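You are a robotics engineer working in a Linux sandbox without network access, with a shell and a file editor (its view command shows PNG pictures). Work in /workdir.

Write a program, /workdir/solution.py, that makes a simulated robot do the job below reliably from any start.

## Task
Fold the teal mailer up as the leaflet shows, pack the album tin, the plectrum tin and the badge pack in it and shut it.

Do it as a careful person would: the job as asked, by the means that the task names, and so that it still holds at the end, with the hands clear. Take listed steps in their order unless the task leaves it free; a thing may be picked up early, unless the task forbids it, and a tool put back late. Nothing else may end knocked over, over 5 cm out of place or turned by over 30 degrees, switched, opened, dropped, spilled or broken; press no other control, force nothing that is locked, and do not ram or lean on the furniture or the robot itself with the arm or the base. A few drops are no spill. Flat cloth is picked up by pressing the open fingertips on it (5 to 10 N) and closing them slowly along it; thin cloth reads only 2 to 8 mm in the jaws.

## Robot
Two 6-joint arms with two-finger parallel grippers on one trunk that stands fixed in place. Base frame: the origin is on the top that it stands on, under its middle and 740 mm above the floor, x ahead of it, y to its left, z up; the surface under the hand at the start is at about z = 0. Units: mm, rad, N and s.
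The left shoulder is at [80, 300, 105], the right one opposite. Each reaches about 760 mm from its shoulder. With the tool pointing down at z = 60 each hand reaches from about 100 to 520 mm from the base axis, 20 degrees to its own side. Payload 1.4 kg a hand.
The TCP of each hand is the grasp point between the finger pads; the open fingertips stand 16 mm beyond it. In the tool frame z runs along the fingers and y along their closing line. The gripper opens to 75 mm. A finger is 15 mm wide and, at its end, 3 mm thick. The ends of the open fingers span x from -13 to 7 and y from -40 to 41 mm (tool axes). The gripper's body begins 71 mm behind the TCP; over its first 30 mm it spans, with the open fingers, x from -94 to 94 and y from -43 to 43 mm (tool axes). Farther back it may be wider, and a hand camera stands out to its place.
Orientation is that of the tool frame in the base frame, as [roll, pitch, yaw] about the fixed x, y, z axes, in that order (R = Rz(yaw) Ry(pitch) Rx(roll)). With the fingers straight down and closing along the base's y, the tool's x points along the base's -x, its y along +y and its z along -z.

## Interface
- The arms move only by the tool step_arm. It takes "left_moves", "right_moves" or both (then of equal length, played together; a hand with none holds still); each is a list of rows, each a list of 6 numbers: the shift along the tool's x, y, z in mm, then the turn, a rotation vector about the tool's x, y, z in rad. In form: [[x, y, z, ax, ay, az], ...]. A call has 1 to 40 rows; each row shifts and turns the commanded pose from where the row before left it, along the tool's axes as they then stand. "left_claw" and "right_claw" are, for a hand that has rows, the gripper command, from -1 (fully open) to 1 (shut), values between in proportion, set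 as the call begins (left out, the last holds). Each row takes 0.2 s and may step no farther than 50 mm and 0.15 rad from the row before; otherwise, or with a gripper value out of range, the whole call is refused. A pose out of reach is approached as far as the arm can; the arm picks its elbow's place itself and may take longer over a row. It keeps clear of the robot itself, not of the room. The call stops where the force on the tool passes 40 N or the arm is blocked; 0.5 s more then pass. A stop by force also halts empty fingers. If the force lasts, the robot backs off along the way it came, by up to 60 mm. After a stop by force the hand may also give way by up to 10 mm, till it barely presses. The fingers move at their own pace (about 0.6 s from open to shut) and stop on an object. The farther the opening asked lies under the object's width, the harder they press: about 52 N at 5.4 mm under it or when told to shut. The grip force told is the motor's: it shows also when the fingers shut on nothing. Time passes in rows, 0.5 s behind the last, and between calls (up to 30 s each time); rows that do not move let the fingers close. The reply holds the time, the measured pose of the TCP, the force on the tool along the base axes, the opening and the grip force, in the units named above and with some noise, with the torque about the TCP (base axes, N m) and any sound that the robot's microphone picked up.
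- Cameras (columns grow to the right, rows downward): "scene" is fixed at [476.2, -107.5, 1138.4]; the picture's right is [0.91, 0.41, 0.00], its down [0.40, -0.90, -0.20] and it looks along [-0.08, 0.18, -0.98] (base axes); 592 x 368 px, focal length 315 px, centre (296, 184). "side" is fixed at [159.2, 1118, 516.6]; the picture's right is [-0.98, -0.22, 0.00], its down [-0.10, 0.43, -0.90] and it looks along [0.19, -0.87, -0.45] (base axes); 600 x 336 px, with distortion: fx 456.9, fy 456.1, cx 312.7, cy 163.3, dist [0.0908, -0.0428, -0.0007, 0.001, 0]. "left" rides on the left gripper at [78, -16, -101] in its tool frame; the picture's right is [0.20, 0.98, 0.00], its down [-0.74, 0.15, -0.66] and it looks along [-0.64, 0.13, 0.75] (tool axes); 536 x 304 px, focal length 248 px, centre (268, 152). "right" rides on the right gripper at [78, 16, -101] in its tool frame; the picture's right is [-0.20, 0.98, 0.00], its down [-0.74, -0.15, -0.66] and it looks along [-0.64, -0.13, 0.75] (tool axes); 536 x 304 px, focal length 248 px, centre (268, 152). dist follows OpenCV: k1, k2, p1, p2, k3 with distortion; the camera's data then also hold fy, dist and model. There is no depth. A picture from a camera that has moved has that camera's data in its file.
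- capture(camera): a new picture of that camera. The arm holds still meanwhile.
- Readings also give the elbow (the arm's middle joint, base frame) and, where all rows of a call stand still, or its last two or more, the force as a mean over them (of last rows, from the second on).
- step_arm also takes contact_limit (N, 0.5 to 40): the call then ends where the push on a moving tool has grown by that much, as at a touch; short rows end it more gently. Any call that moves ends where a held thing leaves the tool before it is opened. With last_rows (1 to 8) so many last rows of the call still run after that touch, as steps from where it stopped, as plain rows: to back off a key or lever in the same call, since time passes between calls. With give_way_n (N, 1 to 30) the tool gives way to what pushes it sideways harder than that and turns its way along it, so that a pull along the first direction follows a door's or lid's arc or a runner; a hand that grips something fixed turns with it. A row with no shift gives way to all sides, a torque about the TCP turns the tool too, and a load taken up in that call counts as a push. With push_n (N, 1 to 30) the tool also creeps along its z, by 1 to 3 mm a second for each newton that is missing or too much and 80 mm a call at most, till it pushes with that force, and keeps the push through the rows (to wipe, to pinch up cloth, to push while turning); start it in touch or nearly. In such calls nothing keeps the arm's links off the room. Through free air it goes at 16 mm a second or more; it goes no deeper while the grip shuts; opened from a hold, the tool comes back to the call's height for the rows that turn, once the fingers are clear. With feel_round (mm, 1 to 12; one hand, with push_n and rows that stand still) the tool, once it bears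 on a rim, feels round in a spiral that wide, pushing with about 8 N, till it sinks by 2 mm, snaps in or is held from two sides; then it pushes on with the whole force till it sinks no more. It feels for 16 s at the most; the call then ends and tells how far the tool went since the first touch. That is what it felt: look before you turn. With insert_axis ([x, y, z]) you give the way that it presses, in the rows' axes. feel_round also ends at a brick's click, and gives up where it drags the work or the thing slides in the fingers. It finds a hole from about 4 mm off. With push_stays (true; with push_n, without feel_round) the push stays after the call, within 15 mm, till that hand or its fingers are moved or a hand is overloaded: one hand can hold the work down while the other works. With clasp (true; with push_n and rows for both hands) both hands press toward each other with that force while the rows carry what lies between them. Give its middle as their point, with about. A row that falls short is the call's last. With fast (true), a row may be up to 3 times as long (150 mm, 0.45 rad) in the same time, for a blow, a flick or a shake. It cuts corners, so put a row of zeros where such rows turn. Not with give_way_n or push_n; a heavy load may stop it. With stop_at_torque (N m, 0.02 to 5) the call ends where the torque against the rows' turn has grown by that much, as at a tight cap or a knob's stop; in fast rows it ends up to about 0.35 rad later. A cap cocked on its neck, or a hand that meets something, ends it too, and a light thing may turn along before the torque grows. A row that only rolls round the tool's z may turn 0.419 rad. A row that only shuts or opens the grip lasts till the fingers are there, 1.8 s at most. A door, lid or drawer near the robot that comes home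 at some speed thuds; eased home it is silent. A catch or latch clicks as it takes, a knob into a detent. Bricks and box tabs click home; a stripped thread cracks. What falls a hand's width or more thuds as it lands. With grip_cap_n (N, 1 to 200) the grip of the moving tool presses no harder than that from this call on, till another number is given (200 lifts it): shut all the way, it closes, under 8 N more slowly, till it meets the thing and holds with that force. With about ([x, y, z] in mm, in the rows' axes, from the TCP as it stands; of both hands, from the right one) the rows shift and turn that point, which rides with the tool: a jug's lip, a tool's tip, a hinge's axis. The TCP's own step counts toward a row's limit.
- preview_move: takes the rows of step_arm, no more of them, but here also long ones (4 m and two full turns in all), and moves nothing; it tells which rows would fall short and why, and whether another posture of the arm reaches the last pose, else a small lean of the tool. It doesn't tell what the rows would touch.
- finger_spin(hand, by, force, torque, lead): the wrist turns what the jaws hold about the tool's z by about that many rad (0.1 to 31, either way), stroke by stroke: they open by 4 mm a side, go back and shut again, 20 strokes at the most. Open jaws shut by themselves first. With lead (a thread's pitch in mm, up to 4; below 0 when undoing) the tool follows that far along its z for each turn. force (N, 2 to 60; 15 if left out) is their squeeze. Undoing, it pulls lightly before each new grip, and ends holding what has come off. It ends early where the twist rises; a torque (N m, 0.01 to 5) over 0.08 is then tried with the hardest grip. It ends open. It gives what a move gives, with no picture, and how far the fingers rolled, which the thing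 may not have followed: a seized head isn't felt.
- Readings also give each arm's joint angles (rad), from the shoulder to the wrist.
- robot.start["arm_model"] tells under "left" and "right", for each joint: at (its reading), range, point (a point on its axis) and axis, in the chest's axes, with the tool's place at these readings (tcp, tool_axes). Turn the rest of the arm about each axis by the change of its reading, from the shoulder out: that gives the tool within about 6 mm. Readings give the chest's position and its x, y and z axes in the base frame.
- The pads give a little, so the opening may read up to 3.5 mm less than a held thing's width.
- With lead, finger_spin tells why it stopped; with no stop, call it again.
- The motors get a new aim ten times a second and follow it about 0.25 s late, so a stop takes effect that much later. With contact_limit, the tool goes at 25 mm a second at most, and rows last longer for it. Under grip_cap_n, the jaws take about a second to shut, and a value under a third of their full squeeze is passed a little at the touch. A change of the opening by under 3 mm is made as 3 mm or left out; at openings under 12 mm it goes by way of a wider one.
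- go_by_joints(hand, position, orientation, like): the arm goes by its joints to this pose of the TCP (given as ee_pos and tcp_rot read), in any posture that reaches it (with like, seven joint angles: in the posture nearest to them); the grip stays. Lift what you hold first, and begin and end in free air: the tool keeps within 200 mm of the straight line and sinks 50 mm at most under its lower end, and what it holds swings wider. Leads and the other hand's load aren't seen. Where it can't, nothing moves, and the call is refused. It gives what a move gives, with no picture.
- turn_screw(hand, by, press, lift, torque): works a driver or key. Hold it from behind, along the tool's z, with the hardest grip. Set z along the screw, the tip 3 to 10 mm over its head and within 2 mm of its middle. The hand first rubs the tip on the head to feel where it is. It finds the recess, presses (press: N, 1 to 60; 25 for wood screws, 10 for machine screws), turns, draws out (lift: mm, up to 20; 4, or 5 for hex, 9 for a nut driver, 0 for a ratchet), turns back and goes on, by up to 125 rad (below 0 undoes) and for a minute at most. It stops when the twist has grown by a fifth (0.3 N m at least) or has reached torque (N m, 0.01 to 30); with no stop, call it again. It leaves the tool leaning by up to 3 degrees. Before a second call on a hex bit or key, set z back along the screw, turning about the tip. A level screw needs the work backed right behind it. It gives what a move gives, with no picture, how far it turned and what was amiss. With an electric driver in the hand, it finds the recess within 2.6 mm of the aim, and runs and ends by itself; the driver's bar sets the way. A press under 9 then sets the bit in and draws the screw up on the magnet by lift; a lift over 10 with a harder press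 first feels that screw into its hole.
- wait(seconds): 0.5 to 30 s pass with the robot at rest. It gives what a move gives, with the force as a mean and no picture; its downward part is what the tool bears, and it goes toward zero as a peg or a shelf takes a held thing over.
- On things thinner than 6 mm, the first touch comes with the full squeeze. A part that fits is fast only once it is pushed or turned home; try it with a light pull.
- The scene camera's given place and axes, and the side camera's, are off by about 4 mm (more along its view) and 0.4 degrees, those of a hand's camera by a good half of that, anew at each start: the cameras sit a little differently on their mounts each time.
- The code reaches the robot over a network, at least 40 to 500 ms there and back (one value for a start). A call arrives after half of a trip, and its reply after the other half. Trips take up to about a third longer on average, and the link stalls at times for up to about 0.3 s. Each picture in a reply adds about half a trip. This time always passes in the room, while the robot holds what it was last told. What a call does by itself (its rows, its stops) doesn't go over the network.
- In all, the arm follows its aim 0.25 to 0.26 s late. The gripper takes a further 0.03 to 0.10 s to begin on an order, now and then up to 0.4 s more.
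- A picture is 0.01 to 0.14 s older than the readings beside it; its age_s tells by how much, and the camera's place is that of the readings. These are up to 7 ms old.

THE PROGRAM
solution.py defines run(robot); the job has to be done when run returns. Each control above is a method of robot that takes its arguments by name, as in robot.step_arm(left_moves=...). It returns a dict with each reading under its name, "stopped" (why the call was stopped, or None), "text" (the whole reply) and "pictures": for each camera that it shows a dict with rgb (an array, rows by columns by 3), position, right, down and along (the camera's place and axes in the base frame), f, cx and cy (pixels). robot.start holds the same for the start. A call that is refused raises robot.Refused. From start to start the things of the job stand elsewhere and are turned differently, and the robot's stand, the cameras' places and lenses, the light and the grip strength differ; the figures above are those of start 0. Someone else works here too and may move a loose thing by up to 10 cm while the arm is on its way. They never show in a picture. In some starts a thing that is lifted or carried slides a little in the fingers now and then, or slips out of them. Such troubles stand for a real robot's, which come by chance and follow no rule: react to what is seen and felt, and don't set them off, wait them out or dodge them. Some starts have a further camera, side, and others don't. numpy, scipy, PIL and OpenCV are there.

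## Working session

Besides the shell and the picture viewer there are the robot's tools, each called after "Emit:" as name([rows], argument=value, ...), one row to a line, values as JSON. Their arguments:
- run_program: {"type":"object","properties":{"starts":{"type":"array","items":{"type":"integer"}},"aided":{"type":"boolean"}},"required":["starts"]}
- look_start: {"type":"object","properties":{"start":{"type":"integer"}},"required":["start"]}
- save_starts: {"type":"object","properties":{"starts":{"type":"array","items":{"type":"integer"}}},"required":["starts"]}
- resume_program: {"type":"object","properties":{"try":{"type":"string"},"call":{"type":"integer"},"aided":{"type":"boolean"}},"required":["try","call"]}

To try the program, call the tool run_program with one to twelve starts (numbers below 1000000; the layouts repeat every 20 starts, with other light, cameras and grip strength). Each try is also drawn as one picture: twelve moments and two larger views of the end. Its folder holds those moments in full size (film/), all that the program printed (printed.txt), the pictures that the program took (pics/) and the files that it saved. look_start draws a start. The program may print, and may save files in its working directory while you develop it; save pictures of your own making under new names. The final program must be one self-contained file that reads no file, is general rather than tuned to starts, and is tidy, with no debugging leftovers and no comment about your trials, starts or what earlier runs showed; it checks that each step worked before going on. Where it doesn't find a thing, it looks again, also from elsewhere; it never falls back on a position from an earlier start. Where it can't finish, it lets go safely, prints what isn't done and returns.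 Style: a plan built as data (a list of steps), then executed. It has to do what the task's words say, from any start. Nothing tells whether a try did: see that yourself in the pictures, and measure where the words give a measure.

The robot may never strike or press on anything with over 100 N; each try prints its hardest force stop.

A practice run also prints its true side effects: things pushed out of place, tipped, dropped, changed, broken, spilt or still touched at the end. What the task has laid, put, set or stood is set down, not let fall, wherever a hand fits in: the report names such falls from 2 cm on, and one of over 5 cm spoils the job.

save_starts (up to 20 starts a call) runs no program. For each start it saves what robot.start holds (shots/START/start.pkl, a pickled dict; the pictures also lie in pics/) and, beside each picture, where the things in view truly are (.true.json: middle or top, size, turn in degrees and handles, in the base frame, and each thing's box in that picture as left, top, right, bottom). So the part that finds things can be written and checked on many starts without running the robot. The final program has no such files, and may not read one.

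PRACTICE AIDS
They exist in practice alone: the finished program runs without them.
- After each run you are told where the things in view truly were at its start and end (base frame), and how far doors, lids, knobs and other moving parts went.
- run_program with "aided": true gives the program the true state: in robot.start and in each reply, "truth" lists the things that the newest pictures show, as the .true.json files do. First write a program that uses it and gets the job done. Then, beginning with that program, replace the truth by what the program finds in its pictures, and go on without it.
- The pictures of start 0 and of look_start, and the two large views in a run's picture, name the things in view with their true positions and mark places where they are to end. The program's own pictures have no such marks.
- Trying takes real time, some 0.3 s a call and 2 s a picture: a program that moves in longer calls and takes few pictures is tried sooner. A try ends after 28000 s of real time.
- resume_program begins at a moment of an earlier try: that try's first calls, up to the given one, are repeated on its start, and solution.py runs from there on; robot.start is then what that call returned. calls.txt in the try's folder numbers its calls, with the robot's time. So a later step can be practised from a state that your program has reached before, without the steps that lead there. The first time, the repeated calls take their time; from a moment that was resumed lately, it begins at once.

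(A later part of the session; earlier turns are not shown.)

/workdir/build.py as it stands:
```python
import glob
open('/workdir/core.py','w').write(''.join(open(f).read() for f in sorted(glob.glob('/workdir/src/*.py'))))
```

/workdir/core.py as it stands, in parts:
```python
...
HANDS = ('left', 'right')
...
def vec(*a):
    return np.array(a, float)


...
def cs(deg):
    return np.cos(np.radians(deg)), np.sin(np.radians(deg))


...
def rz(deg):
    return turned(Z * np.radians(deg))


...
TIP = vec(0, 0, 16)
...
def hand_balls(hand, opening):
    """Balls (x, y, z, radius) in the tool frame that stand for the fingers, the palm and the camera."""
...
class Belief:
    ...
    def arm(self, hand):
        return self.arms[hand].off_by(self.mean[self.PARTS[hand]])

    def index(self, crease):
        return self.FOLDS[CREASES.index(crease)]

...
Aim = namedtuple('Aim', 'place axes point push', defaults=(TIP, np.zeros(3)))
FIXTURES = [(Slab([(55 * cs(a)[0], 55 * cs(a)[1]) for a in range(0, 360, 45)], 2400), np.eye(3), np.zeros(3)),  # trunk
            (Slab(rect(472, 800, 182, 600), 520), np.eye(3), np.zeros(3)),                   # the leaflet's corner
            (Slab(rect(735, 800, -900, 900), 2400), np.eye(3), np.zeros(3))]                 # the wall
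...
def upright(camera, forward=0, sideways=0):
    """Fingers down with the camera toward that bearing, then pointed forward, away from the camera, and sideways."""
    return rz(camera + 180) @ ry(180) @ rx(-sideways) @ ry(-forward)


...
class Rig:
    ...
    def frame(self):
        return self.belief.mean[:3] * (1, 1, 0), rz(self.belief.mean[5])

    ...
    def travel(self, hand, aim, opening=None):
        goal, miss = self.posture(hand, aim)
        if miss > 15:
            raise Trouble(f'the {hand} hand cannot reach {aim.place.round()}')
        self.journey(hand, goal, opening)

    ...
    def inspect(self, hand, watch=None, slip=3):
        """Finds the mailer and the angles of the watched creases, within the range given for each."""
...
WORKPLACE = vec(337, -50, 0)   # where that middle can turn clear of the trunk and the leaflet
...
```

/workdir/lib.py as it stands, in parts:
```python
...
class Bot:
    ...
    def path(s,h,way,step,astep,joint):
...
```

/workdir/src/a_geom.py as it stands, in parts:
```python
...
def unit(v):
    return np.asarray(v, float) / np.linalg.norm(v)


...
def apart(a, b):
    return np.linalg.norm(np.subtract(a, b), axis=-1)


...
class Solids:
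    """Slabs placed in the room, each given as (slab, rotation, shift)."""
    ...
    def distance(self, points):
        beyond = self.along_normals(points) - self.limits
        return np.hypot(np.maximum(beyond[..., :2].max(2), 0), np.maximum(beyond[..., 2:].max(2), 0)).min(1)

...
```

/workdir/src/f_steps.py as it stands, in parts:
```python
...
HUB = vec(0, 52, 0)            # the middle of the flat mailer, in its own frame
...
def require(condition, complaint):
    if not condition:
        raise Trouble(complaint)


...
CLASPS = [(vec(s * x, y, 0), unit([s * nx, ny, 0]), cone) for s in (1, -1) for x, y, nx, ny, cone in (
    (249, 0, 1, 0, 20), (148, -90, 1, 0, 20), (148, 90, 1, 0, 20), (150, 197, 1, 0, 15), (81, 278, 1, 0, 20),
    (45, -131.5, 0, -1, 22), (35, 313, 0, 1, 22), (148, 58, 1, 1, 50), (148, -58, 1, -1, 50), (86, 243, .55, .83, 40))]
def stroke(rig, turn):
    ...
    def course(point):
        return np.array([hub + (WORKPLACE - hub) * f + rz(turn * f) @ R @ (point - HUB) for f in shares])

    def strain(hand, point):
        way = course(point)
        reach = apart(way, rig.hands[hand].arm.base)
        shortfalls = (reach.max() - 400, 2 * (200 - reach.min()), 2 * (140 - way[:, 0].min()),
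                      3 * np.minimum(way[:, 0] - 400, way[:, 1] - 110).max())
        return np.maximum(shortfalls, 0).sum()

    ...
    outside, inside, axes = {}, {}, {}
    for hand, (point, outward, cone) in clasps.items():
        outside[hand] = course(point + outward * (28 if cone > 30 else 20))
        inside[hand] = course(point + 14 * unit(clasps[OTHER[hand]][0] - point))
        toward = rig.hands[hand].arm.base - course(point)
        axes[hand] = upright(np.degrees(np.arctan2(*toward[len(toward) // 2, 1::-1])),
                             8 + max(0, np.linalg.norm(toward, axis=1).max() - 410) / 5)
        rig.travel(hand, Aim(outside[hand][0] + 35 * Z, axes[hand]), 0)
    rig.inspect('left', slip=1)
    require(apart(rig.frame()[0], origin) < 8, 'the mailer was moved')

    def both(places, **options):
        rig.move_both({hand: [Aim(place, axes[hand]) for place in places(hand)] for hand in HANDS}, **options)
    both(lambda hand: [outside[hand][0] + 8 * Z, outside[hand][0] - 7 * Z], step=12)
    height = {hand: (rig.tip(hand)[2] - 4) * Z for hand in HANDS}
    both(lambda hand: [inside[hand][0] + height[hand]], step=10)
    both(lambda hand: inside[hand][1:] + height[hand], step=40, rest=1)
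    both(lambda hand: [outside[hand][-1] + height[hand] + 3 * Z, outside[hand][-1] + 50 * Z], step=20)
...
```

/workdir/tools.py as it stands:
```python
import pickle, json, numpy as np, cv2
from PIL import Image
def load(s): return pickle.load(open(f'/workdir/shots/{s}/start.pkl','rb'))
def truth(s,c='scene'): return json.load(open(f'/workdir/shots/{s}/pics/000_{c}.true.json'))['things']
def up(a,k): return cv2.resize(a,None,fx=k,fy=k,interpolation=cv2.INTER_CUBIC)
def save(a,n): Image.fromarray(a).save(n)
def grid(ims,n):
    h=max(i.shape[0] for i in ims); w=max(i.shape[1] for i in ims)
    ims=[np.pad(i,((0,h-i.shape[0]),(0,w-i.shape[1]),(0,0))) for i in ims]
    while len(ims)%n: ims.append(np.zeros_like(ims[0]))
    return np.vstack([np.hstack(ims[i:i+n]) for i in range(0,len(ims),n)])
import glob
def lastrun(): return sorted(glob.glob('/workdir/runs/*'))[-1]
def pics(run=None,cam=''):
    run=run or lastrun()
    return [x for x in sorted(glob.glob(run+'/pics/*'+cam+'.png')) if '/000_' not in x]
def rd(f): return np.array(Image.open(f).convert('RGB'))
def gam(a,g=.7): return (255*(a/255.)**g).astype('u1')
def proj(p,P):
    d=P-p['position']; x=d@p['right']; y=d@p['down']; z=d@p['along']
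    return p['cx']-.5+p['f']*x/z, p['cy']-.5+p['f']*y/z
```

```bash
cd /workdir; cat src/c_view.py src/d_belief.py
```

```text
# ---------------------------------------------------------------- pictures

TEAL = .13


class Camera:
    """Where a camera is believed to be, and the balls of the robot that may be in its way."""

    def __init__(self, name, picture):
        self.name, self.f = name, picture['f']
        self.centre, self.size = vec(picture['cx'], picture['cy']) - .5, np.array(picture['rgb'].shape[1::-1])
        self.told = (np.array(picture['position'], float),
                     squared_up(np.array([picture['right'], picture['down'], picture['along']]).T))
        self.place, self.axes = self.told
        self.joints = self.balls = None

    def project(self, points):
        local = (points - self.place) @ self.axes
        depth = np.maximum(local[..., 2], 1)
        return self.centre + self.f * local[..., :2] / depth[..., None], local[..., 2]

    def rays(self, pixels):
        pixels = (np.asarray(pixels, float) - self.centre) / self.f
        return np.concatenate([pixels, np.ones_like(pixels[..., :1])], -1) @ self.axes.T

    def on_plane(self, pixels, height):
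        rays = self.rays(pixels)
        return self.place + rays * (height - self.place[2]) / np.minimum(rays[..., 2:], -1e-3)

    def hidden(self, points):
        """Whether the robot may stand between the camera and each point."""
        centres, radii = self.balls
        ways, centres = points - self.place, centres - self.place
        far, spread = np.linalg.norm(ways, axis=1, keepdims=True), np.linalg.norm(centres, axis=1)
        radii = radii + 2.5 + .008 * spread
        centres, radii, spread = (a[spread > radii + 12] for a in (centres, radii, spread))
        along = ways / far @ centres.T
        return ((along > np.sqrt(spread ** 2 - radii ** 2)) & (along < far)).any(1)

    def outline(self, points):
        """The picture of a convex solid, cut off just before the camera."""
        depth = self.project(points)[1] - 15
        front, behind = np.nonzero(depth > 0)[0], np.nonzero(depth <= 0)[0]
        cuts = [points[a] + (points[b] - points[a]) * depth[a] / (depth[a] - depth[b]) for a in front for b in behind]
        if len(front):
            return cv2.convexHull(self.project(np.array([*points[front], *cuts]))[0].astype(np.float32))[:, 0]

    def silhouette(self, solids, border=0):
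        mask = np.zeros(self.size[::-1] + 2 * border, np.uint8)
        for hull in map(self.outline, solids):
            if hull is not None:
                cv2.fillConvexPoly(mask, ((hull + border) * 8).round().astype(np.int32), 1, shift=3)
        return mask


class View(Camera):
    """A picture, with how teal each pixel is."""

    def __init__(self, name, picture):
        super().__init__(name, picture)
        self.rgb = np.ascontiguousarray(picture['rgb'])
        if picture.get('dist') is not None:
            (cx, cy), f = self.centre, self.f
            lens = np.array([[f, 0, cx], [0, picture.get('fy', f), cy], [0, 0, 1]])
            plain = np.array([[f, 0, cx], [0, f, cy], [0, 0, 1]])
            self.rgb = cv2.undistort(self.rgb, lens, np.array(picture['dist']), None, plain)
        red, green, blue = cv2.split(cv2.GaussianBlur(self.rgb.astype(np.float32), (0, 0), .6))
        self.excess = green - red - np.maximum(blue - 1.15 * green, 0) * 1.5
        self.teal = self.excess / (green + red + 12)
        self.covered = None

    def evidence(self, mask):
        """+1 in the mask, 0 where the robot may hide what is sought, -1 elsewhere."""
        if self.covered is None:
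            columns, rows = (np.arange(2.5, n, 6) for n in self.size)
            points = self.place + 2000 * self.rays(np.stack(np.meshgrid(columns, rows), -1).reshape(-1, 2))
            coarse = self.hidden(points).reshape(len(rows), -1).astype(np.uint8)
            self.covered = cv2.resize(cv2.dilate(coarse, np.ones((2, 2))), tuple(self.size)) > 0
        return np.where(mask, 1, np.where(self.covered, 0, -1)).astype(np.float32)

    def card(self, mailer, border=0):
        return self.silhouette([slab.corners @ R.T + t for slab, R, t in mailer.slabs], border)

    def best_shift(self, mailer, reach):
        """The shift in pixels that lays the mailer's silhouette best on the teal, and its score."""
        card = self.card(mailer, reach).astype(np.float32)
        template = 2 * card - cv2.dilate(card, np.ones((9, 9)))
        _, best, _, where = cv2.minMaxLoc(cv2.matchTemplate(template, self.evidence(self.teal > TEAL), cv2.TM_CCORR))
        return reach - vec(*where), best

    def sample(self, image, pixels):
        pixels = pixels.astype(np.float32)
        return cv2.remap(image, pixels[..., 0], pixels[..., 1], cv2.INTER_LINEAR, borderMode=cv2.BORDER_REPLICATE)


class Edges:
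    """The points where a camera should see teal end: against the room, or at the brown cut of the card."""

    def __init__(self, camera, mailer, crease=None):
        self.camera, self.mailer = camera, mailer
        rows = []
        for index, (panel, R, t) in enumerate(mailer.slabs):
            if crease is None or crease in panel.hangs_on:
                face, count = R[:, 2] * np.sign((camera.place - t) @ R[:, 2]), len(panel.points)
                rows.append(np.c_[panel.points @ R.T + t + face * CARD / 2, panel.normals @ R.T,
                                  np.tile(face, (count, 1)), panel.cut, np.full(count, index)])
        rows = np.vstack(rows)
        pixels, depth = camera.project(rows[:, :3])
        keep = (depth > 40) & (pixels > 4).all(1) & (pixels < camera.size - 5).all(1)
        keep[keep] = ~camera.hidden(rows[keep, :3])
        rows, pixels, depth = rows[keep], pixels[keep], depth[keep]
        points, outward, face = rows[:, :3], rows[:, 3:6], rows[:, 6:9]
        along = camera.project(points + np.cross(outward, face))[0] - pixels
        along /= np.linalg.norm(along, axis=1, keepdims=True) + 1e-9
        across = along[:, ::-1] * (1, -1)
        inward = ((camera.project(points - 25 * outward)[0] - pixels) * across).sum(1)
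        across *= -np.sign(inward)[:, None]
        strip = np.maximum(((camera.project(points - CARD * face)[0] - pixels) * across).sum(1), 0)
        solids = Solids(mailer.slabs)

        def card_at(step):
            return solids.first_hit(camera.place, camera.rays(pixels + np.reshape(step, (-1, 1)) * across))
        seen = (card_at(-.3) > depth - 4) & (np.abs(card_at(-2.5) - depth) < 30) & (np.abs(inward) > 3)
        bare = np.isinf(card_at(strip + 1.5)) & np.isinf(card_at(strip + 4))
        keep = seen & (bare | (rows[:, 9] > 0) & (strip > 1.5))
        self.points, self.panel, self.depth = points[keep], rows[keep, 10].astype(int), depth[keep]
        self.pixels, self.across, self.along = pixels[keep], across[keep], along[keep]
        self.noise = 2 * np.hypot(.6, .5 * camera.f / self.depth)

    def offsets(self, reach):
        """How many pixels farther out the nearest true edge lies at each point; inf where there is none."""
        if not len(self.pixels):
            return np.zeros(0)
        view, steps = self.camera, np.arange(-reach - 3, reach + 3.1, .5)
        line = self.pixels[:, None] + steps[:, None] * self.across[:, None]
        excess, teal = (np.mean([view.sample(image, line + k * self.along[:, None]) for k in (-1.5, 0, 1.5)], 0)
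                        for image in (view.excess, view.teal))
        fall = np.zeros_like(excess)
        fall[:, 2:-2] = excess[:, :-4] - excess[:, 4:]
        before, here, after = fall[:, 5:-7], fall[:, 6:-6], fall[:, 7:-5]
        inside = np.maximum(teal[:, :-12], teal[:, 2:-10])
        outside = np.minimum(teal[:, 8:-4], teal[:, 10:-2])
        is_edge = (here >= before) & (here > after) & (here > 4) & (inside > TEAL) & (outside < .5 * inside)
        is_edge &= here > .25 * excess[:, 2:-10]
        offsets = steps[6:-6] + .25 * (before - after) / np.minimum(before - 2 * here + after, -1e-6)
        offsets = np.where(is_edge, offsets, np.inf)
        return offsets[np.arange(len(offsets)), np.abs(offsets).argmin(1)]

    def gradients(self):
        """How the offsets shrink with the mailer's shift, turn and creases, and with the camera's shift and turn."""
        camera = self.camera
        local = np.c_[self.across, -(self.across * (self.pixels - camera.centre)).sum(1) / camera.f]
        pull = local @ camera.axes.T * (camera.f / self.depth)[:, None]
        moment = np.cross(self.points, pull)
        hinges = [(R @ panel.axis, R @ panel.crease + t) for panel, R, t in self.mailer.slabs[1:]]
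        axes, points = np.array(hinges).transpose(1, 0, 2)
        creases = np.radians(moment @ axes.T - pull @ np.cross(axes, points).T) * SWUNG[self.panel]
        own = np.c_[pull, np.radians(moment - np.cross(self.mailer.place, pull)), creases]
        return own, -np.c_[pull, moment - np.cross(camera.place, pull)]


# ---------------------------------------------------------------- the things to pack

THICK = 16
Kind = namedtuple('Kind', 'length width hue spread saturation')
KINDS = {'album tin': Kind(95, 56, 0, 14, .5), 'plectrum tin': Kind(75, 48, 44, 14, .58),
         'badge pack': Kind(70, 45, 214, 16, .36)}
TABLE = (vec(-40, -620), vec(740, 450))


class Item:
    def __init__(self, name, centre, yaw):
        self.name, self.kind, self.centre, self.yaw = name, KINDS[name], vec(*centre), yaw

    def slab(self):
        length, width = self.kind.length / 2, self.kind.width / 2
        return Slab(rect(-length, length, -width, width), THICK), rz(self.yaw), self.centre

    def corners(self):
        signs = np.array([(x, y, z) for x in (-.5, .5) for y in (-.5, .5) for z in (-.5, .5)])
        return signs * (self.kind.length, self.kind.width, THICK) @ rz(self.yaw).T + self.centre


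def spot(view, name, rests_at=0):
    """The thing as this view shows it, lying flat at that height, or None."""
    kind = KINDS[name]
    hue, saturation, value = cv2.split(cv2.cvtColor(cv2.blur(view.rgb, (2, 2), anchor=(0, 0)).astype(np.float32) / 255,
                                                    cv2.COLOR_RGB2HSV))
    mask = (np.abs(wrap(hue - kind.hue)) < kind.spread) & (saturation > kind.saturation) & (value > .1)
    mask = cv2.morphologyEx(mask.astype(np.uint8), cv2.MORPH_CLOSE, np.ones((5, 5)))
    found = []
    for blob in cv2.findContours(mask, cv2.RETR_EXTERNAL, cv2.CHAIN_APPROX_SIMPLE)[0]:
        hull = cv2.convexHull(blob)[:, 0]
        flat = view.on_plane(hull + .5, rests_at + THICK * .7)[:, :2].astype(np.float32)
        middle, (along, across), yaw = cv2.minAreaRect(flat)
        if .4 < along * across / (kind.length * kind.width) < 2.2 and ((TABLE[0] < middle) & (middle < TABLE[1])).all():
            shape = cv2.fillConvexPoly(np.zeros_like(mask), hull, 1)
            found += [fit_item(view, shape, name, vec(*middle, yaw + turn), rests_at) for turn in (0, 90)]
    overlap, item = max(found, key=lambda pair: pair[0], default=(0, None))
    return item if overlap > .72 else None


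def fit_item(view, shape, name, guess, rests_at):
    """Lays the thing's silhouette on a coloured shape, and tells what share of the two is common."""
    evidence = view.evidence(shape > 0)

    def item(pose):
        return Item(name, (*pose[:2], rests_at + THICK / 2), pose[2])

    def picture(pose):
        hull = view.outline(item(pose).corners()) - .5
        hull += (hull.mean(0) - hull) * .5 / np.abs(hull - hull.mean(0)).max(0)
        return evidence[cv2.fillConvexPoly(np.zeros_like(shape), (hull * 8).round().astype(np.int32), 1, shift=3) > 0]
    pose, score = guess, picture(guess).sum()
    for step in (6, 6, 4, 3, 2, 2, 1, 1):
        for change in np.vstack([np.eye(3), -np.eye(3)]) * step:
            trial = picture(pose + change).sum()
            if trial > score:
                pose, score = pose + change, trial
    under = picture(pose)
    return (under > 0).sum() / (shape.sum() + (under < 0).sum() + .3 * (under == 0).sum()), item(pose)


# ---------------------------------------------------------------- what is known

class Belief:
    """The mailer's pose and creases, and how far the scene camera and the arms are off, as one Gaussian.

    An arm's errors are those of its joints' zeros, its base's place and axes, and its camera's place and axes."""
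    POSE, FOLDS = np.arange(6), 6 + np.arange(len(CREASES))
    PARTS = {'scene': 22 + np.arange(6), 'left': 28 + np.arange(18), 'right': 46 + np.arange(18)}
    ARM = np.r_[np.radians([1.5] * 3 + [2] * 3), 5, 3, 2, np.radians([.5, .8, .1]), 1.6, 1.6, 1.8, np.radians([.25] * 3)]
    SPREAD = np.r_[10, 10, .5, .3, .3, 3, [1] * len(CREASES), 6, 6, 8, np.radians([.5] * 3), ARM, ARM]
    WOBBLE = {'scene': np.r_[[.5] * 3, np.radians([.03] * 3)], 'hand': np.r_[[1.] * 3, np.radians([.25] * 3)]}

    def __init__(self, arms):
        self.arms = arms
        self.mean, self.cov = np.zeros(len(self.SPREAD)), np.diag(self.SPREAD ** 2)
        self.mean[0] = 300
        self.support = {}

    def mailer(self, mean=None):
        mean = self.mean if mean is None else mean
        axes = turned(np.radians([mean[3], mean[4], 0])) @ rz(mean[5])
        return Mailer(mean[:3].copy(), axes, dict(zip(CREASES, mean[self.FOLDS])))

    def arm(self, hand):
        return self.arms[hand].off_by(self.mean[self.PARTS[hand]])

    def index(self, crease):
        return self.FOLDS[CREASES.index(crease)]

    def reset(self, index, value, spread):
        self.cov[index, :] = self.cov[:, index] = 0
        self.mean[index], self.cov[index, index] = value, np.square(spread)

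    def expect(self, angles, spread=5):
        for crease, angle in angles.items():
            self.reset(self.index(crease), angle, spread)

    def lay(self, place, yaw, spread):
        self.reset(self.POSE, vec(*place[:2], 0, 0, 0, yaw), vec(spread, spread, .5, .3, .3, spread / 3))

    def loosen(self, slip):
        """The mailer was handled: it may have slid that far, and its raised panels may have given a little."""
        grown = np.zeros(len(self.mean))
        grown[[0, 1, 5]] = slip, slip, slip / 3
        grown[self.FOLDS] = np.where(np.abs(self.mean[self.FOLDS]) > 3, 1 + slip / 3, .15)
        grown[22:] = .02 * self.SPREAD[22:]
        self.cov = self.cov + np.diag(grown ** 2)
        self.reset([2, 3, 4], 0, vec(.6, .4, .4))

    def aim(self, camera, mean, wobble=np.zeros(6)):
        """Puts the camera where the errors have it; returns how its shift and turn follow from them."""
        (place, axes), errors = camera.told, mean[self.PARTS[camera.name]]
        chain = np.zeros((6, len(self.mean)))
        if camera.name == 'scene':
            place, axes = place + errors[:3], turned(errors[3:]) @ axes
            chain[:, self.PARTS['scene']] = np.eye(6)
        else:
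            (read, true), arm = camera.joints, self.arms[camera.name].off_by(errors)
            (p0, R0), (p, R) = self.arms[camera.name].pose(read), arm.pose(true)
            place, axes = p + R @ ((place - p0) @ R0 + errors[12:15]), R @ turned(errors[15:]) @ R0.T @ axes
            base = np.eye(6)
            base[:3, 3:] = np.cross(np.eye(3), place - arm.base).T
            chain[:, self.PARTS[camera.name]] = np.hstack([arm.jacobian(true, place), base, block_diag(R, R)])
        camera.place, camera.axes = place + wobble[:3], turned(wobble[3:]) @ axes
        return chain

    def wobble(self, camera):
        return self.WOBBLE['scene' if camera.name == 'scene' else 'hand']

    def slopes(self, edges, chain):
        own, by_camera = edges.gradients()
        slopes = by_camera @ chain
        slopes[:, :own.shape[1]] += own
        return slopes, by_camera

    def gain(self, camera, wanted):
        """How much a picture from this camera would tell about the wanted entries."""
        chain = self.aim(camera, self.mean)
        edges = Edges(camera, self.mailer())
        J = np.hstack(self.slopes(edges, chain)) / edges.noise[:, None]
        after = np.linalg.inv(block_diag(np.linalg.inv(self.cov), np.diag(self.wobble(camera) ** -2.)) + J.T @ J)
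        part = np.ix_(wanted, wanted)
        return (np.linalg.slogdet(self.cov[part])[1] - np.linalg.slogdet(after[part])[1]) / 2

    def search(self, view, reach, turn):
        """Seeks the mailer's silhouette in the scene picture, that far from where it was."""
        self.aim(view, self.mean)
        mailer = self.mailer()
        for reach, turns in ((reach, np.arange(-turn, turn + 1, 6)), (40, np.arange(-6, 7, 2))):
            pixel, depth = view.project(mailer.place)
            fits = [(*view.best_shift(mailer.moved(0, t), int(reach * view.f / depth)), t) for t in turns]
            shift, _, turn = max(fits, key=lambda fit: fit[1])
            mailer = mailer.moved(view.on_plane(pixel + shift, 0) - mailer.place * (1, 1, 0), turn)
        self.lay(mailer.place, mailer.yaw, 8)

    def sweep(self, views, mailer, crease, low, high):
        """The angle of a crease that agrees best with the views."""
        lever = PANELS[crease].length * (3 if crease in ('back', 'lid') or 'outer' in crease else 1)
        angles = np.arange(low, high + 1, min(np.degrees(4.5 / lever), 4))
        scores = np.zeros(len(angles))
        for view in views:
            evidence = view.evidence(view.teal > TEAL)
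            area = (view.project(mailer.frames['floor'][1])[1] / view.f) ** 2 / 120
            for i, angle in enumerate(angles):
                trial = mailer.folded({crease: angle})
                offsets = Edges(view, trial, crease).offsets(4)
                scores[i] += area * np.vdot(view.card(trial), evidence) + (1.5 * np.exp(-offsets ** 2 / 12) - .5).sum()
        return angles[scores.argmax()]

    def fit(self, views, mean, wobbles, reaches):
        """Gauss-Newton rounds on the edges, each seeking them less far; returns the state and its covariance."""
        size = len(self.mean)
        prior = block_diag(np.linalg.inv(self.cov), *(np.diag(self.wobble(view) ** -2.) for view in views))
        state, centre = np.r_[mean, wobbles.ravel()], np.r_[self.mean, np.zeros(wobbles.size)]
        cov = np.linalg.inv(prior)
        for round_, reach in enumerate(reaches):
            mailer, rows = self.mailer(state), []
            for i, view in enumerate(views):
                own = slice(size + 6 * i, size + 6 * i + 6)
                chain = self.aim(view, state, state[own])
                edges = Edges(view, mailer)
                J = np.zeros((len(edges.noise), len(state)))
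                J[:, :size], J[:, own] = self.slopes(edges, chain)
                rows.append(np.c_[edges.offsets(reach if view.name != 'scene' else reach / 2 + 1), edges.noise, J])
            rows = np.vstack(rows)
            rows = rows[np.isfinite(rows[:, 0])]
            folds = rows[:, 2:][:, self.FOLDS]
            doubt = np.sqrt(((folds @ cov[np.ix_(self.FOLDS, self.FOLDS)]) * folds).sum(1))
            rows = rows[doubt < 2 * reach]
            offsets, noise, J, step = rows[:, 0], rows[:, 1], rows[:, 2:], np.zeros(len(state))
            for _ in range(4):
                weights = noise ** -2. / (1 + ((offsets - J @ step) / (.3 * reach + .3)) ** 2)
                information = prior + (J.T * weights) @ J
                step = np.linalg.solve(information, (J.T * weights) @ offsets + prior @ (centre - state))
            state, cov = state + step, np.linalg.inv(information)
        for i, view in enumerate(views):
            self.aim(view, state, state[size + 6 * i:size + 6 * i + 6])
        return state[:size], state[size:].reshape(-1, 6), cov[:size, :size]

    def absorb(self, views, watch):
        """Takes the views in; watch gives the range of each crease that may have changed. False if they don't fit."""
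        before = self.mean.copy(), self.cov.copy()
        wobbles = np.zeros((len(views), 6))
        for view, wobble in zip(views, wobbles):
            chain = self.aim(view, self.mean)
            if np.trace((chain @ self.cov @ chain.T)[3:, 3:]) > np.radians(1.2) ** 2:
                shift, _ = view.best_shift(self.mailer(), 40)
                wobble[3:] = view.axes @ vec(shift[1], -shift[0], 0) / view.f
        mean = self.mean
        if watch:
            self.expect({crease: self.mean[self.index(crease)] for crease in watch}, 60)
            mean, wobbles, _ = self.fit(views, mean, wobbles, (10, 6, 4))
            mean[self.FOLDS] = np.where(np.isin(CREASES, list(watch)), self.mean[self.FOLDS], mean[self.FOLDS])
            for crease in sorted(watch, key=CREASES.index):
                mean[self.index(crease)] = self.sweep(views, self.mailer(mean), crease, *watch[crease])
                self.expect({crease: mean[self.index(crease)]}, 4)
        self.mean, _, self.cov = self.fit(views, mean, wobbles, (6, 4, 3, 2) if watch else (14, 10, 6, 4, 3, 2))
        seen = [Edges(view, self.mailer()) for view in views]
        found = [np.abs(edges.offsets(3)) < 2.2 for edges in seen]
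        swung = SWUNG[np.concatenate([edges.panel for edges in seen])]
        self.support = {crease: (np.concatenate(found)[swung[:, i]].sum(), swung[:, i].sum())
                        for i, crease in enumerate(CREASES)}
        if any(hits.sum() < .55 * len(hits) - 8 for hits in found):
            self.mean, self.cov = before
            return False
        return True

    def sure_of(self, crease):
        found, sought = self.support[crease]
        return found >= max(7, .55 * sought) and self.cov[self.index(crease), self.index(crease)] < 2.5 ** 2
```

```bash
cd /workdir; cat dev.py dbg.py tmp/fake.py
```

```text
"""dev harness: logs truth beside belief, saves state at step starts, resumes."""
import os
os.environ['OMP_NUM_THREADS']=os.environ['OPENBLAS_NUM_THREADS']='1'
import sys,glob,time,traceback,inspect as _insp
import core
from dbg import *
cv2.setNumThreads(1)
try:
    import threadpoolctl; threadpoolctl.threadpool_limits(1)
except Exception: pass
class Spy:
    def __init__(s,robot): s.r=robot; s.start=robot.start; s.n=0; s.true=None; s.T={}; s.t=robot.start['t']; s.f=open('log.txt','a',buffering=1); s.rig=None; s.Refused=robot.Refused; s.lastang={}; s.take(robot.start)
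    def take(s,r):
        s.t=r.get('t',s.t)
        if 'truth' in r:
            s.true=true_mailer(r['truth'],s.true); s.T.update({t['name']:t for t in r['truth']})
    def log(s,*a): print(s.n,*a,file=s.f)
    def angs(s,changed=True):
        if s.true is None: return ''
        A={k:round(v) for k,v in s.true.angles.items()}; o=' '.join(f'{SHORT[k]}={v}' for k,v in A.items() if (abs(v-s.lastang.get(k,0))>=2 if changed else abs(v)>1))
        pose=(*s.true.place.round(),round(s.true.yaw))
        if not changed or np.abs(np.subtract(pose,s.lastang.get('pose',(0,0,0,0)))).max()>=2: o+=' @%d,%d,%d,%d'%pose; s.lastang['pose']=pose
        s.lastang.update({k:v for k,v in A.items() if abs(v-s.lastang.get(k,0))>=2}); return o
    def where(s):
        return '>'.join(f.function for f in _insp.stack(0)[::-1] if f.filename.endswith('core.py') and f.function not in ('perform','play','move','go','both','move_both','journey','push','<lambda>','glance','picture'))
    def step_arm(s,**k):
        r=s.r.step_arm(**k); s.n+=1; s.take(r); rig=s.rig; o=''
        for h in HANDS:
            if h+'_moves' in k:
                H=rig.hands[h]; A=rig.belief.arm(h); p,R=A.pose(H.read_joints(r)); p1,R1=A.pose(H.q); M=rig.frame()[1]
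                f=lambda v:','.join('%.0f'%x for x in v)
                o+=f" {h[0]}[{f(rig.local(p+R@TIP))}] e[{f((p+R@TIP-p1-R1@TIP)@M)}] F[{f(np.array(r[h+'_wrist_force'])@M)}]"+(f" w{r[h+'_gripper_width']:.1f}" if h+'_claw' in k else '')
        ex=[l for l in r['text'].split('\n') if not l.startswith(('t:','left_','right_','chest','left joints','right joints'))]
        s.log(s.where().split('>',1)[-1][-34:],o,s.angs(),*ex); return r
    def capture(s,**k):
        r=s.r.capture(**k); s.n+=1; s.take(r); return r
    def __getattr__(s,n):
        def f(**k): r=getattr(s.r,n)(**k); s.n+=1; s.take(r); return r
        return f
_absorb=Belief.absorb; SPY=None
def absorb(self,views,watch):
    pre=(self.mean.copy(),self.cov.copy()); t0=time.process_time(); ok=_absorb(self,views,watch); s=SPY; m=self.mailer(); o=''
    if s.true is not None:
        o='d[%.0f,%.0f,%.1f]'%(*(m.place-s.true.place)[:2],wrap(m.yaw-s.true.yaw))
        o+=''.join(f" {SHORT[k]}:{m.angles[k]:.0f}/{s.true.angles[k]:.0f}"+('(%d/%d%s)'%(*self.support[k],'' if self.sure_of(k) else '?') if k in (watch or {}) else '') for k in CREASES if k in (watch or {}) or abs(m.angles[k]-s.true.angles[k])>5)
    s.log('  LOOK' if ok else '  MISFIT',views[0].name,o)
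    os.makedirs('looks',exist_ok=True)
    with open(f'looks/{s.n}.pkl','wb') as f: pickle.dump(dict(views=[{k:v for k,v in x.__dict__.items() if k not in ('excess','teal','covered')} for x in views],watch=watch,pre=pre,post=self.mean.copy(),true=s.true,arms=self.arms,ok=ok),f)
    return ok
Belief.absorb=absorb
def go(robot,src=None,until=None,plan=None):
    global SPY
    spy=SPY=Spy(robot); first=0; plan=plan or core.PLAN; saves=[]
    if robot.start['t']>0:
        cands=[x for r in ([src] if isinstance(src,str) else src) for f in glob.glob(f'/workdir/runs/{r}_*/states.pkl') for x in pickle.load(open(f,'rb'))]
        x=min(cands,key=lambda x:abs(x['t']-robot.start['t'])+np.abs(np.subtract(x['rig']['readings']['left_joint angles'],robot.start['left_joint angles'])).sum()*10)
        rig=Rig.__new__(Rig); rig.__dict__.update(x['rig']); rig.robot=spy; spy.n=x['n']; spy.true=x['true']; spy.T=x['T']; first=[p[0] for p in plan].index(x['what'])
    else: rig=Rig(spy)
    spy.rig=rig; summary=[]
    core.print=lambda *a:(spy.log('!!',*a),summary.append('!%d %s'%(spy.n,' '.join(map(str,a)).split(': ',1)[-1])))
    try:
        for step in plan[first:]:
            spy.n+=0
            saves.append(copy.deepcopy(dict(what=step[0],n=spy.n,t=spy.t,true=spy.true,T=spy.T,rig={k:(v if k!='readings' else {a:b for a,b in v.items() if a!='pictures'}) for k,v in rig.__dict__.items() if k!='robot'})))
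            pickle.dump(saves,open('states.pkl','wb'))
            spy.log('##',step[0],'t=%.0f'%spy.t,spy.angs(False))
            if step[0]==until: break
            if not perform(rig,*step): summary.append('FAILED '+step[0]); break
    except Exception:
        spy.log(traceback.format_exc()); summary.append(traceback.format_exc()[-420:])
    spy.log('## END t=%.0f cpu=%.0f'%(spy.t,time.process_time()),spy.angs(False))
    print('\n'.join(summary[-6:])); print(spy.n,spy.angs(False))
def explain(rig,hand,q,opening=0):
    arm,own=rig.belief.arm(hand),rig.hands[hand].balls(opening); c,r=arm.balls(q,own); o,orr=rig.balls(OTHER[hand]); n=len(own)
    D={k:(Solids([s]).distance(c)-r).min() for k,s in [*zip(PANELS,rig.belief.mailer().slabs),*((k,i.slab()) for k,i in rig.items.items()),*zip(('pole','leaflet','wall'),FIXTURES)]}
    D.update(table=(c[:,2]-r).min(),other=(cdist(c,o)-r[:,None]-orr).min()-5,upper=(cdist(c[:n],c[n:n+4])-r[:n,None]-r[n:n+4]).min(),column=(apart(c[:n],arm.base+45*Z)-r[:n]-60).min())
    return {k:round(v) for k,v in sorted(D.items(),key=lambda x:x[1])[:2]}
_journey=Rig.journey
def journey(rig,hand,goal,opening=None):
    e=explain(rig,hand,goal,opening)
    if min(e.values())<8: SPY.log('   TIGHT',hand,e,rig.belief.arm(hand).pose(goal)[0].round())
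    return _journey(rig,hand,goal,opening)
Rig.journey=journey
from core import *
import pickle
from tools import up,grid,save,gam
np.set_printoptions(precision=1,suppress=True,linewidth=170)
NAME={'front':'front wall','back':'back wall','lid':'lid','tuck':'tuck flap'}
SHORT={'front':'F','back':'B','lid':'L','tuck':'T'}
for h in HANDS:
    for a,b,c in (('front ear','front ear','FE'),('back ear','back ear','BE'),('wing','lid wing','Wg'),('outer','outer wall','O'),('top','wall top','W'),('inner','inner wall','I')): NAME[h+' '+a]=h+' '+b; SHORT[h+' '+a]=h[0]+c
def true_mailer(truth,old=None):
    T={t['name']:t for t in truth}; ang=dict(old.angles) if old else {k:0. for k in CREASES}
    ang.update({k:T['teal mailer '+v]['now'] for k,v in NAME.items() if 'teal mailer '+v in T})
    if 'teal mailer' not in T: return old.folded(ang) if old else None
    m=T['teal mailer']; return Mailer(vec(*m['centre'][:2],m['centre'][2]-2),rz(m['yaw']),ang)
def overlay(v,m,k=2):
    E=Edges(v,m); off=E.offsets(6)
    im=up(gam(v.rgb),k).copy(); v.evidence(v.teal>0); edge=cv2.morphologyEx(v.covered.astype('u1'),cv2.MORPH_GRADIENT,np.ones((2,2)))
    im[cv2.resize(edge,None,fx=k,fy=k,interpolation=0)>0]=(80,80,255)
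    for p,a,o in zip(E.pixels,E.across,off):
        q=lambda x:tuple((((x+.5)*k-.5)*4).round().astype(int))
        cv2.circle(im,q(p),3*k,(255,0,0) if abs(o)>2 else (255,255,0),-1,16,2)
        if np.isfinite(o) and abs(o)>2: cv2.line(im,q(p),q(p+a*o),(255,0,255),1,16,2)
    return im if v.name=='scene' else im[::-1,::-1].copy()
"""kinematic dry run with a rendered mailer: catches code errors, reach and room problems"""
import sys,os; sys.path.insert(0,'/workdir'); os.makedirs('/tmp/dry',exist_ok=True); os.chdir('/tmp/dry')
if os.path.exists('log.txt'): os.remove('log.txt')
import dev, core
from dbg import *
from tools import load,truth
class Fake:
    class Refused(Exception): pass
    def __init__(s,n):
        s.start=load(n); s.S=dict(s.start); s.arm={h:Arm(s.S['arm_model'][h],vec(0,0,105)) for h in HANDS}; s.q={h:np.array(s.S[h+'_joint angles'])[JOINTS] for h in HANDS}
        s.pose={h:(np.array(s.S[h+'_ee_pos']),Rotation.from_euler('xyz',s.S[h+'_tcp_rot']).as_matrix()) for h in HANDS}; s.T={t['name']:t for t in truth(n)}; s.t=0; s.worst=0
    def capture(s,camera): return {'pictures':{camera:s.start['pictures'][camera]}}
    def step_arm(s,**k):
        rig=dev.SPY.rig
        for h in HANDS:
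            for r in k.get(h+'_moves',[]):
                assert np.linalg.norm(r[:3])<=50 and np.linalg.norm(r[3:])<=.15
                p,R=s.pose[h]; s.pose[h]=(p+R@r[:3],R@turned(r[3:])); s.q[h],e=s.arm[h].solve(*s.pose[h],s.q[h])
            if h+'_moves' in k:
                H=rig.hands[h]; m=min(s.arm[h].margin(q) for q in H.trail[-len(k[h+'_moves']):])
                if m<.06: dev.SPY.log('   MARGIN',h,round(m,2),np.minimum(H.q-H.arm.range[:,0],H.arm.range[:,1]-H.q).round(2))
                s.S[h+'_joint angles']=list(np.insert(H.q,2,0)); s.S[h+'_ee_pos']=s.pose[h][0]; s.n=len(k[h+'_moves'])
            if h+'_claw' in k:
                w=37.5*(1-k[h+'_claw']); near=[i for i in rig.items.values() if apart(i.centre,s.pose[h][0])<40]
                s.S[h+'_gripper_width']=max(w,near[0].kind.width if near else 0)
        s.t+=.2*s.n+.5; s.S.update(t=s.t,text='t: 1\nheard: click, click' if k.get('grip_cap_n')==8 else 't: 1'); return dict(s.S)
def main(n,until=None):
    F=Fake(n); m=true_mailer(truth(n)); st={'n':0}
    def search(B,view,reach,turn):
        if turn==180: B.lay(m.place,m.yaw,3)
    def absorb(B,views,watch): B.support={c:(50,50) for c in CREASES}; B.cov=np.diag(np.minimum(np.diag(B.cov),1)); return True
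    items={k:Item(k,F.T[k]['centre'],F.T[k]['yaw']) for k in KINDS if k in F.T}
    for k,p in zip(KINDS,((330,-330),(450,-300),(400,-200))): items.setdefault(k,Item(k,(*p,8),30))
    rel=core.release
    def release(rig):
        H=rig.hands['right']; items[H.item[0]]=Item(H.item[0],(*rig.tip('right',H.item[1][:,:3].mean(0))[:2],8),0); rel(rig)
    Belief.search=search; Belief.absorb=absorb; core.spot=lambda v,name,z=0:copy.copy(items[name]); core.release=release
    dev.go(F,until=until); core.release=rel
if __name__=='__main__':
    for n in sys.argv[2:]: main(int(n),sys.argv[1] or None)
```

```bash
cd /workdir; python - <<'E'
import re
p='src/f_steps.py'; s=open(p).read()
a=s.index("    def strain(hand, point):"); b=s.index("    rig.inspect('left', slip=1)\n    require(apart(rig.frame()[0], origin)")
s=s[:a]+'''    def attitude(hand, point):
        toward = rig.hands[hand].arm.base - course(point)
        return upright(np.degrees(np.arctan2(*toward[len(toward) // 2, 1::-1])),
                       8 + max(0, np.linalg.norm(toward, axis=1).max() - 410) / 5)

    def strain(hand, point, outward, _):
        way, balls = course(point + 20 * outward), hand_balls(hand, 0)
        reach = apart(way, rig.hands[hand].arm.base)
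        gap = min((Solids(FIXTURES).distance(place + (balls[:, :3] - TIP) @ attitude(hand, point).T) - balls[:, 3]).min()
                  for place in way[::2])
        return np.maximum((reach.max() - 415, 2 * (190 - reach.min()), 2 * (125 - way[:, 0].min()), 6 * (15 - gap)), 0).sum()
    strains = {hand: [strain(hand, *clasp) for clasp in CLASPS] for hand in HANDS}

    def cost(pair):
        left, right = (CLASPS[i] for i in pair)
        way = unit(left[0] - right[0])
        if way @ left[1] < cs(left[2])[0] or -way @ right[1] < cs(right[2])[0]:
            return np.inf
        crowding = max(150 - (course(left[0]) - course(right[0]))[:, 1].min(), 0)
        off_middle = abs(np.cross(way, HUB - left[0])[2])
        return strains['left'][pair[0]] + strains['right'][pair[1]] + 4 * crowding + off_middle / 10 - (left[2] + right[2]) / 3
    pair = min(itertools.permutations(range(len(CLASPS)), 2), key=cost)
    outside, inside, axes = {}, {}, {}
    for hand, own, other in zip(HANDS, pair, pair[::-1]):
        point, outward, cone = CLASPS[own]
        outside[hand] = course(point + outward * (28 if cone > 30 else 20))
        inside[hand] = course(point + 14 * unit(CLASPS[other][0] - point))
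        axes[hand] = attitude(hand, point)
        rig.travel(hand, Aim(outside[hand][0] + 35 * Z, axes[hand]), 0)
'''+s[b:]
open(p,'w').write(s)
E
python build.py; time python tmp/fake.py "" 0; grep -E "TIGHT|MARGIN|!!|##|Error|File" /tmp/dry/log.txt | cut -c1-200
```

```text
!76 there is no room for the left hand.
!77 there is no room for the left hand.
!78 there is no room for the left hand.
FAILED slide the mailer into place
78 
0 ## find the mailer t=0 
3 ## line the cameras up t=4 
17 ## lay the things aside t=34 
53 ## slide the mailer into place t=76 
75    TIGHT left {'leaflet': -15, 'table': 34} [411. 176.  51.]
76 !! Trying to slide the mailer into place: there is no room for the left hand.
76    TIGHT left {'leaflet': -15, 'table': 34} [411. 176.  51.]
77 !! Trying to slide the mailer into place: there is no room for the left hand.
77    TIGHT left {'leaflet': -15, 'table': 34} [411. 176.  51.]
78 !! Trying to slide the mailer into place: there is no room for the left hand.
78 ## END t=103 cpu=11 
real	0m11.859s
user	0m11.279s
sys	0m0.156s
```

```bash
cd /workdir; cat > tmp/clasp.py <<'E'
import sys; sys.path.insert(0,'/workdir')
from dbg import *
base={'left':vec(80,300,0),'right':vec(80,-300,0)}
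def table(yaw,turn,hub=WORKPLACE,n=4):
    R=rz(yaw)
    shares = np.linspace(0, 1, max(2, int(abs(turn) / 5), int(apart(hub, WORKPLACE) / 12)) + 1)
    def course(point): return np.array([hub + (WORKPLACE - hub) * f + rz(turn * f) @ R @ (point - HUB) for f in shares])
    def attitude(hand, point):
        toward = base[hand] - course(point)
        return upright(np.degrees(np.arctan2(*toward[len(toward) // 2, 1::-1])), 8 + max(0, np.linalg.norm(toward, axis=1).max() - 410) / 5)
    def strain(hand, point, outward, _):
        way, balls = course(point + 20 * outward), hand_balls(hand, 0)
        reach = apart(way, base[hand])
        gap = min((Solids(FIXTURES).distance(place + (balls[:, :3] - TIP) @ attitude(hand, point).T) - balls[:, 3]).min() for place in way[::2])
        return np.maximum((reach.max() - 415, 2 * (190 - reach.min()), 2 * (125 - way[:, 0].min()), 6 * (15 - gap)), 0)
    S={h:[strain(h,*c) for c in CLASPS] for h in HANDS}; out=[]
    for a,b in itertools.permutations(range(len(CLASPS)),2):
        left,right=CLASPS[a],CLASPS[b]; way = unit(left[0] - right[0])
        if way @ left[1] < cs(left[2])[0] or -way @ right[1] < cs(right[2])[0]: continue
        cr=max(150 - (course(left[0]) - course(right[0]))[:, 1].min(), 0); off=abs(np.cross(way, HUB - left[0])[2])
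        out.append((S['left'][a].sum()+S['right'][b].sum()+4*cr+off/10-(left[2]+right[2])/3,left[0][:2],right[0][:2],S['left'][a],S['right'][b],cr))
    out.sort(key=lambda x:x[0])
    for o in out[:n]: print(yaw,turn,'%.0f'%o[0],*o[1:5],'%.0f'%o[5])
for yaw in range(-180,181,20):
    if yaw: table(yaw,-yaw/np.ceil(abs(yaw)/62),n=1)
E
python tmp/clasp.py; sed -n 50,80p /tmp/dry/log.txt | cut -c1-150
```

```text
-180 60.0 30 [ -45.  -131.5] [ 86. 243.] [0. 0. 0. 0.] [ 0.  49.1  0.   0. ] 0
-160 53.333333333333336 -8 [-148.  -58.] [148.  58.] [ 0.   0.   0.  20.3] [0. 0. 0. 0.] 0
-140 46.666666666666664 -28 [-148.  -58.] [148.  58.] [0. 0. 0. 0.] [0. 0. 0. 0.] 0
-120 60.0 -30 [-148.   58.] [148.  58.] [2.9 0.  0.  0. ] [0. 0. 0. 0.] 0
-100 50.0 -33 [-148.   58.] [148.  58.] [0. 0. 0. 0.] [0. 0. 0. 0.] 0
-80 40.0 -22 [-148.   58.] [148.  58.] [0. 0. 0. 0.] [10.8  0.   0.   0. ] 0
-60 60.0 130 [-148.   58.] [148. -58.] [0. 0. 0. 0.] [22.6  0.   0.   0. ] 34
-40 40.0 93 [-86. 243.] [148. -58.] [ 0.   0.   0.  95.2] [22.6  0.   0.   0. ] 0
-20 20.0 -19 [-86. 243.] [  45.  -131.5] [0. 0. 0. 0.] [0. 0. 0. 0.] 0
20 -20.0 -19 [-86. 243.] [  45.  -131.5] [0. 0. 0. 0.] [0. 0. 0. 0.] 0
40 -40.0 -14 [-86. 243.] [ -45.  -131.5] [0. 0. 0. 0.] [0. 0. 0. 0.] 0
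60 -60.0 105 [-86. 243.] [ -45.  -131.5] [ 0.   0.  32.7 76.8] [10.  0.  0.  0.] 0
80 -40.0 -25 [ 86. 243.] [-148.  -58.] [0. 0. 0. 0.] [0. 0. 0. 0.] 0
100 -50.0 -33 [148.  58.] [-148.   58.] [0. 0. 0. 0.] [0. 0. 0. 0.] 0
120 -60.0 -33 [148.  58.] [-148.   58.] [0. 0. 0. 0.] [0. 0. 0. 0.] 0
140 -46.666666666666664 -33 [148.  58.] [-148.   58.] [0. 0. 0. 0.] [0. 0. 0. 0.] 0
160 -53.333333333333336 -1 [148. -58.] [-148.   58.] [0.  0.  0.  3.6] [24.1  0.   0.   0. ] 0
180 -60.0 75 [148. -58.] [-86. 243.] [0. 0. 0. 0.] [ 0.  99.6  0.   0. ] 0
72 stroke  l[-139,-46,50] e[0,-0,-0] F[-0,-0,0] r[103,187,50] e[-0,-0,-0] F[-0,1,0] 
75    TIGHT left {'leaflet': -15, 'table': 34} [411. 176.  51.]
76 stroke>travel>go_home>travel  r[221,-281,150] e[-0,0,0] F[0,1,0] w75.0 
76 !! Trying to slide the mailer into place: there is no room for the left hand.
76    TIGHT left {'leaflet': -15, 'table': 34} [411. 176.  51.]
77 stroke>travel>go_home>travel  r[221,-281,150] e[-0,0,0] F[0,1,0] w75.0 
77 !! Trying to slide the mailer into place: there is no room for the left hand.
77    TIGHT left {'leaflet': -15, 'table': 34} [411. 176.  51.]
78 stroke>travel>go_home>travel  r[221,-281,150] e[-0,0,0] F[0,1,0] w75.0 
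78 !! Trying to slide the mailer into place: there is no room for the left hand.
78 ## END t=103 cpu=11 
```

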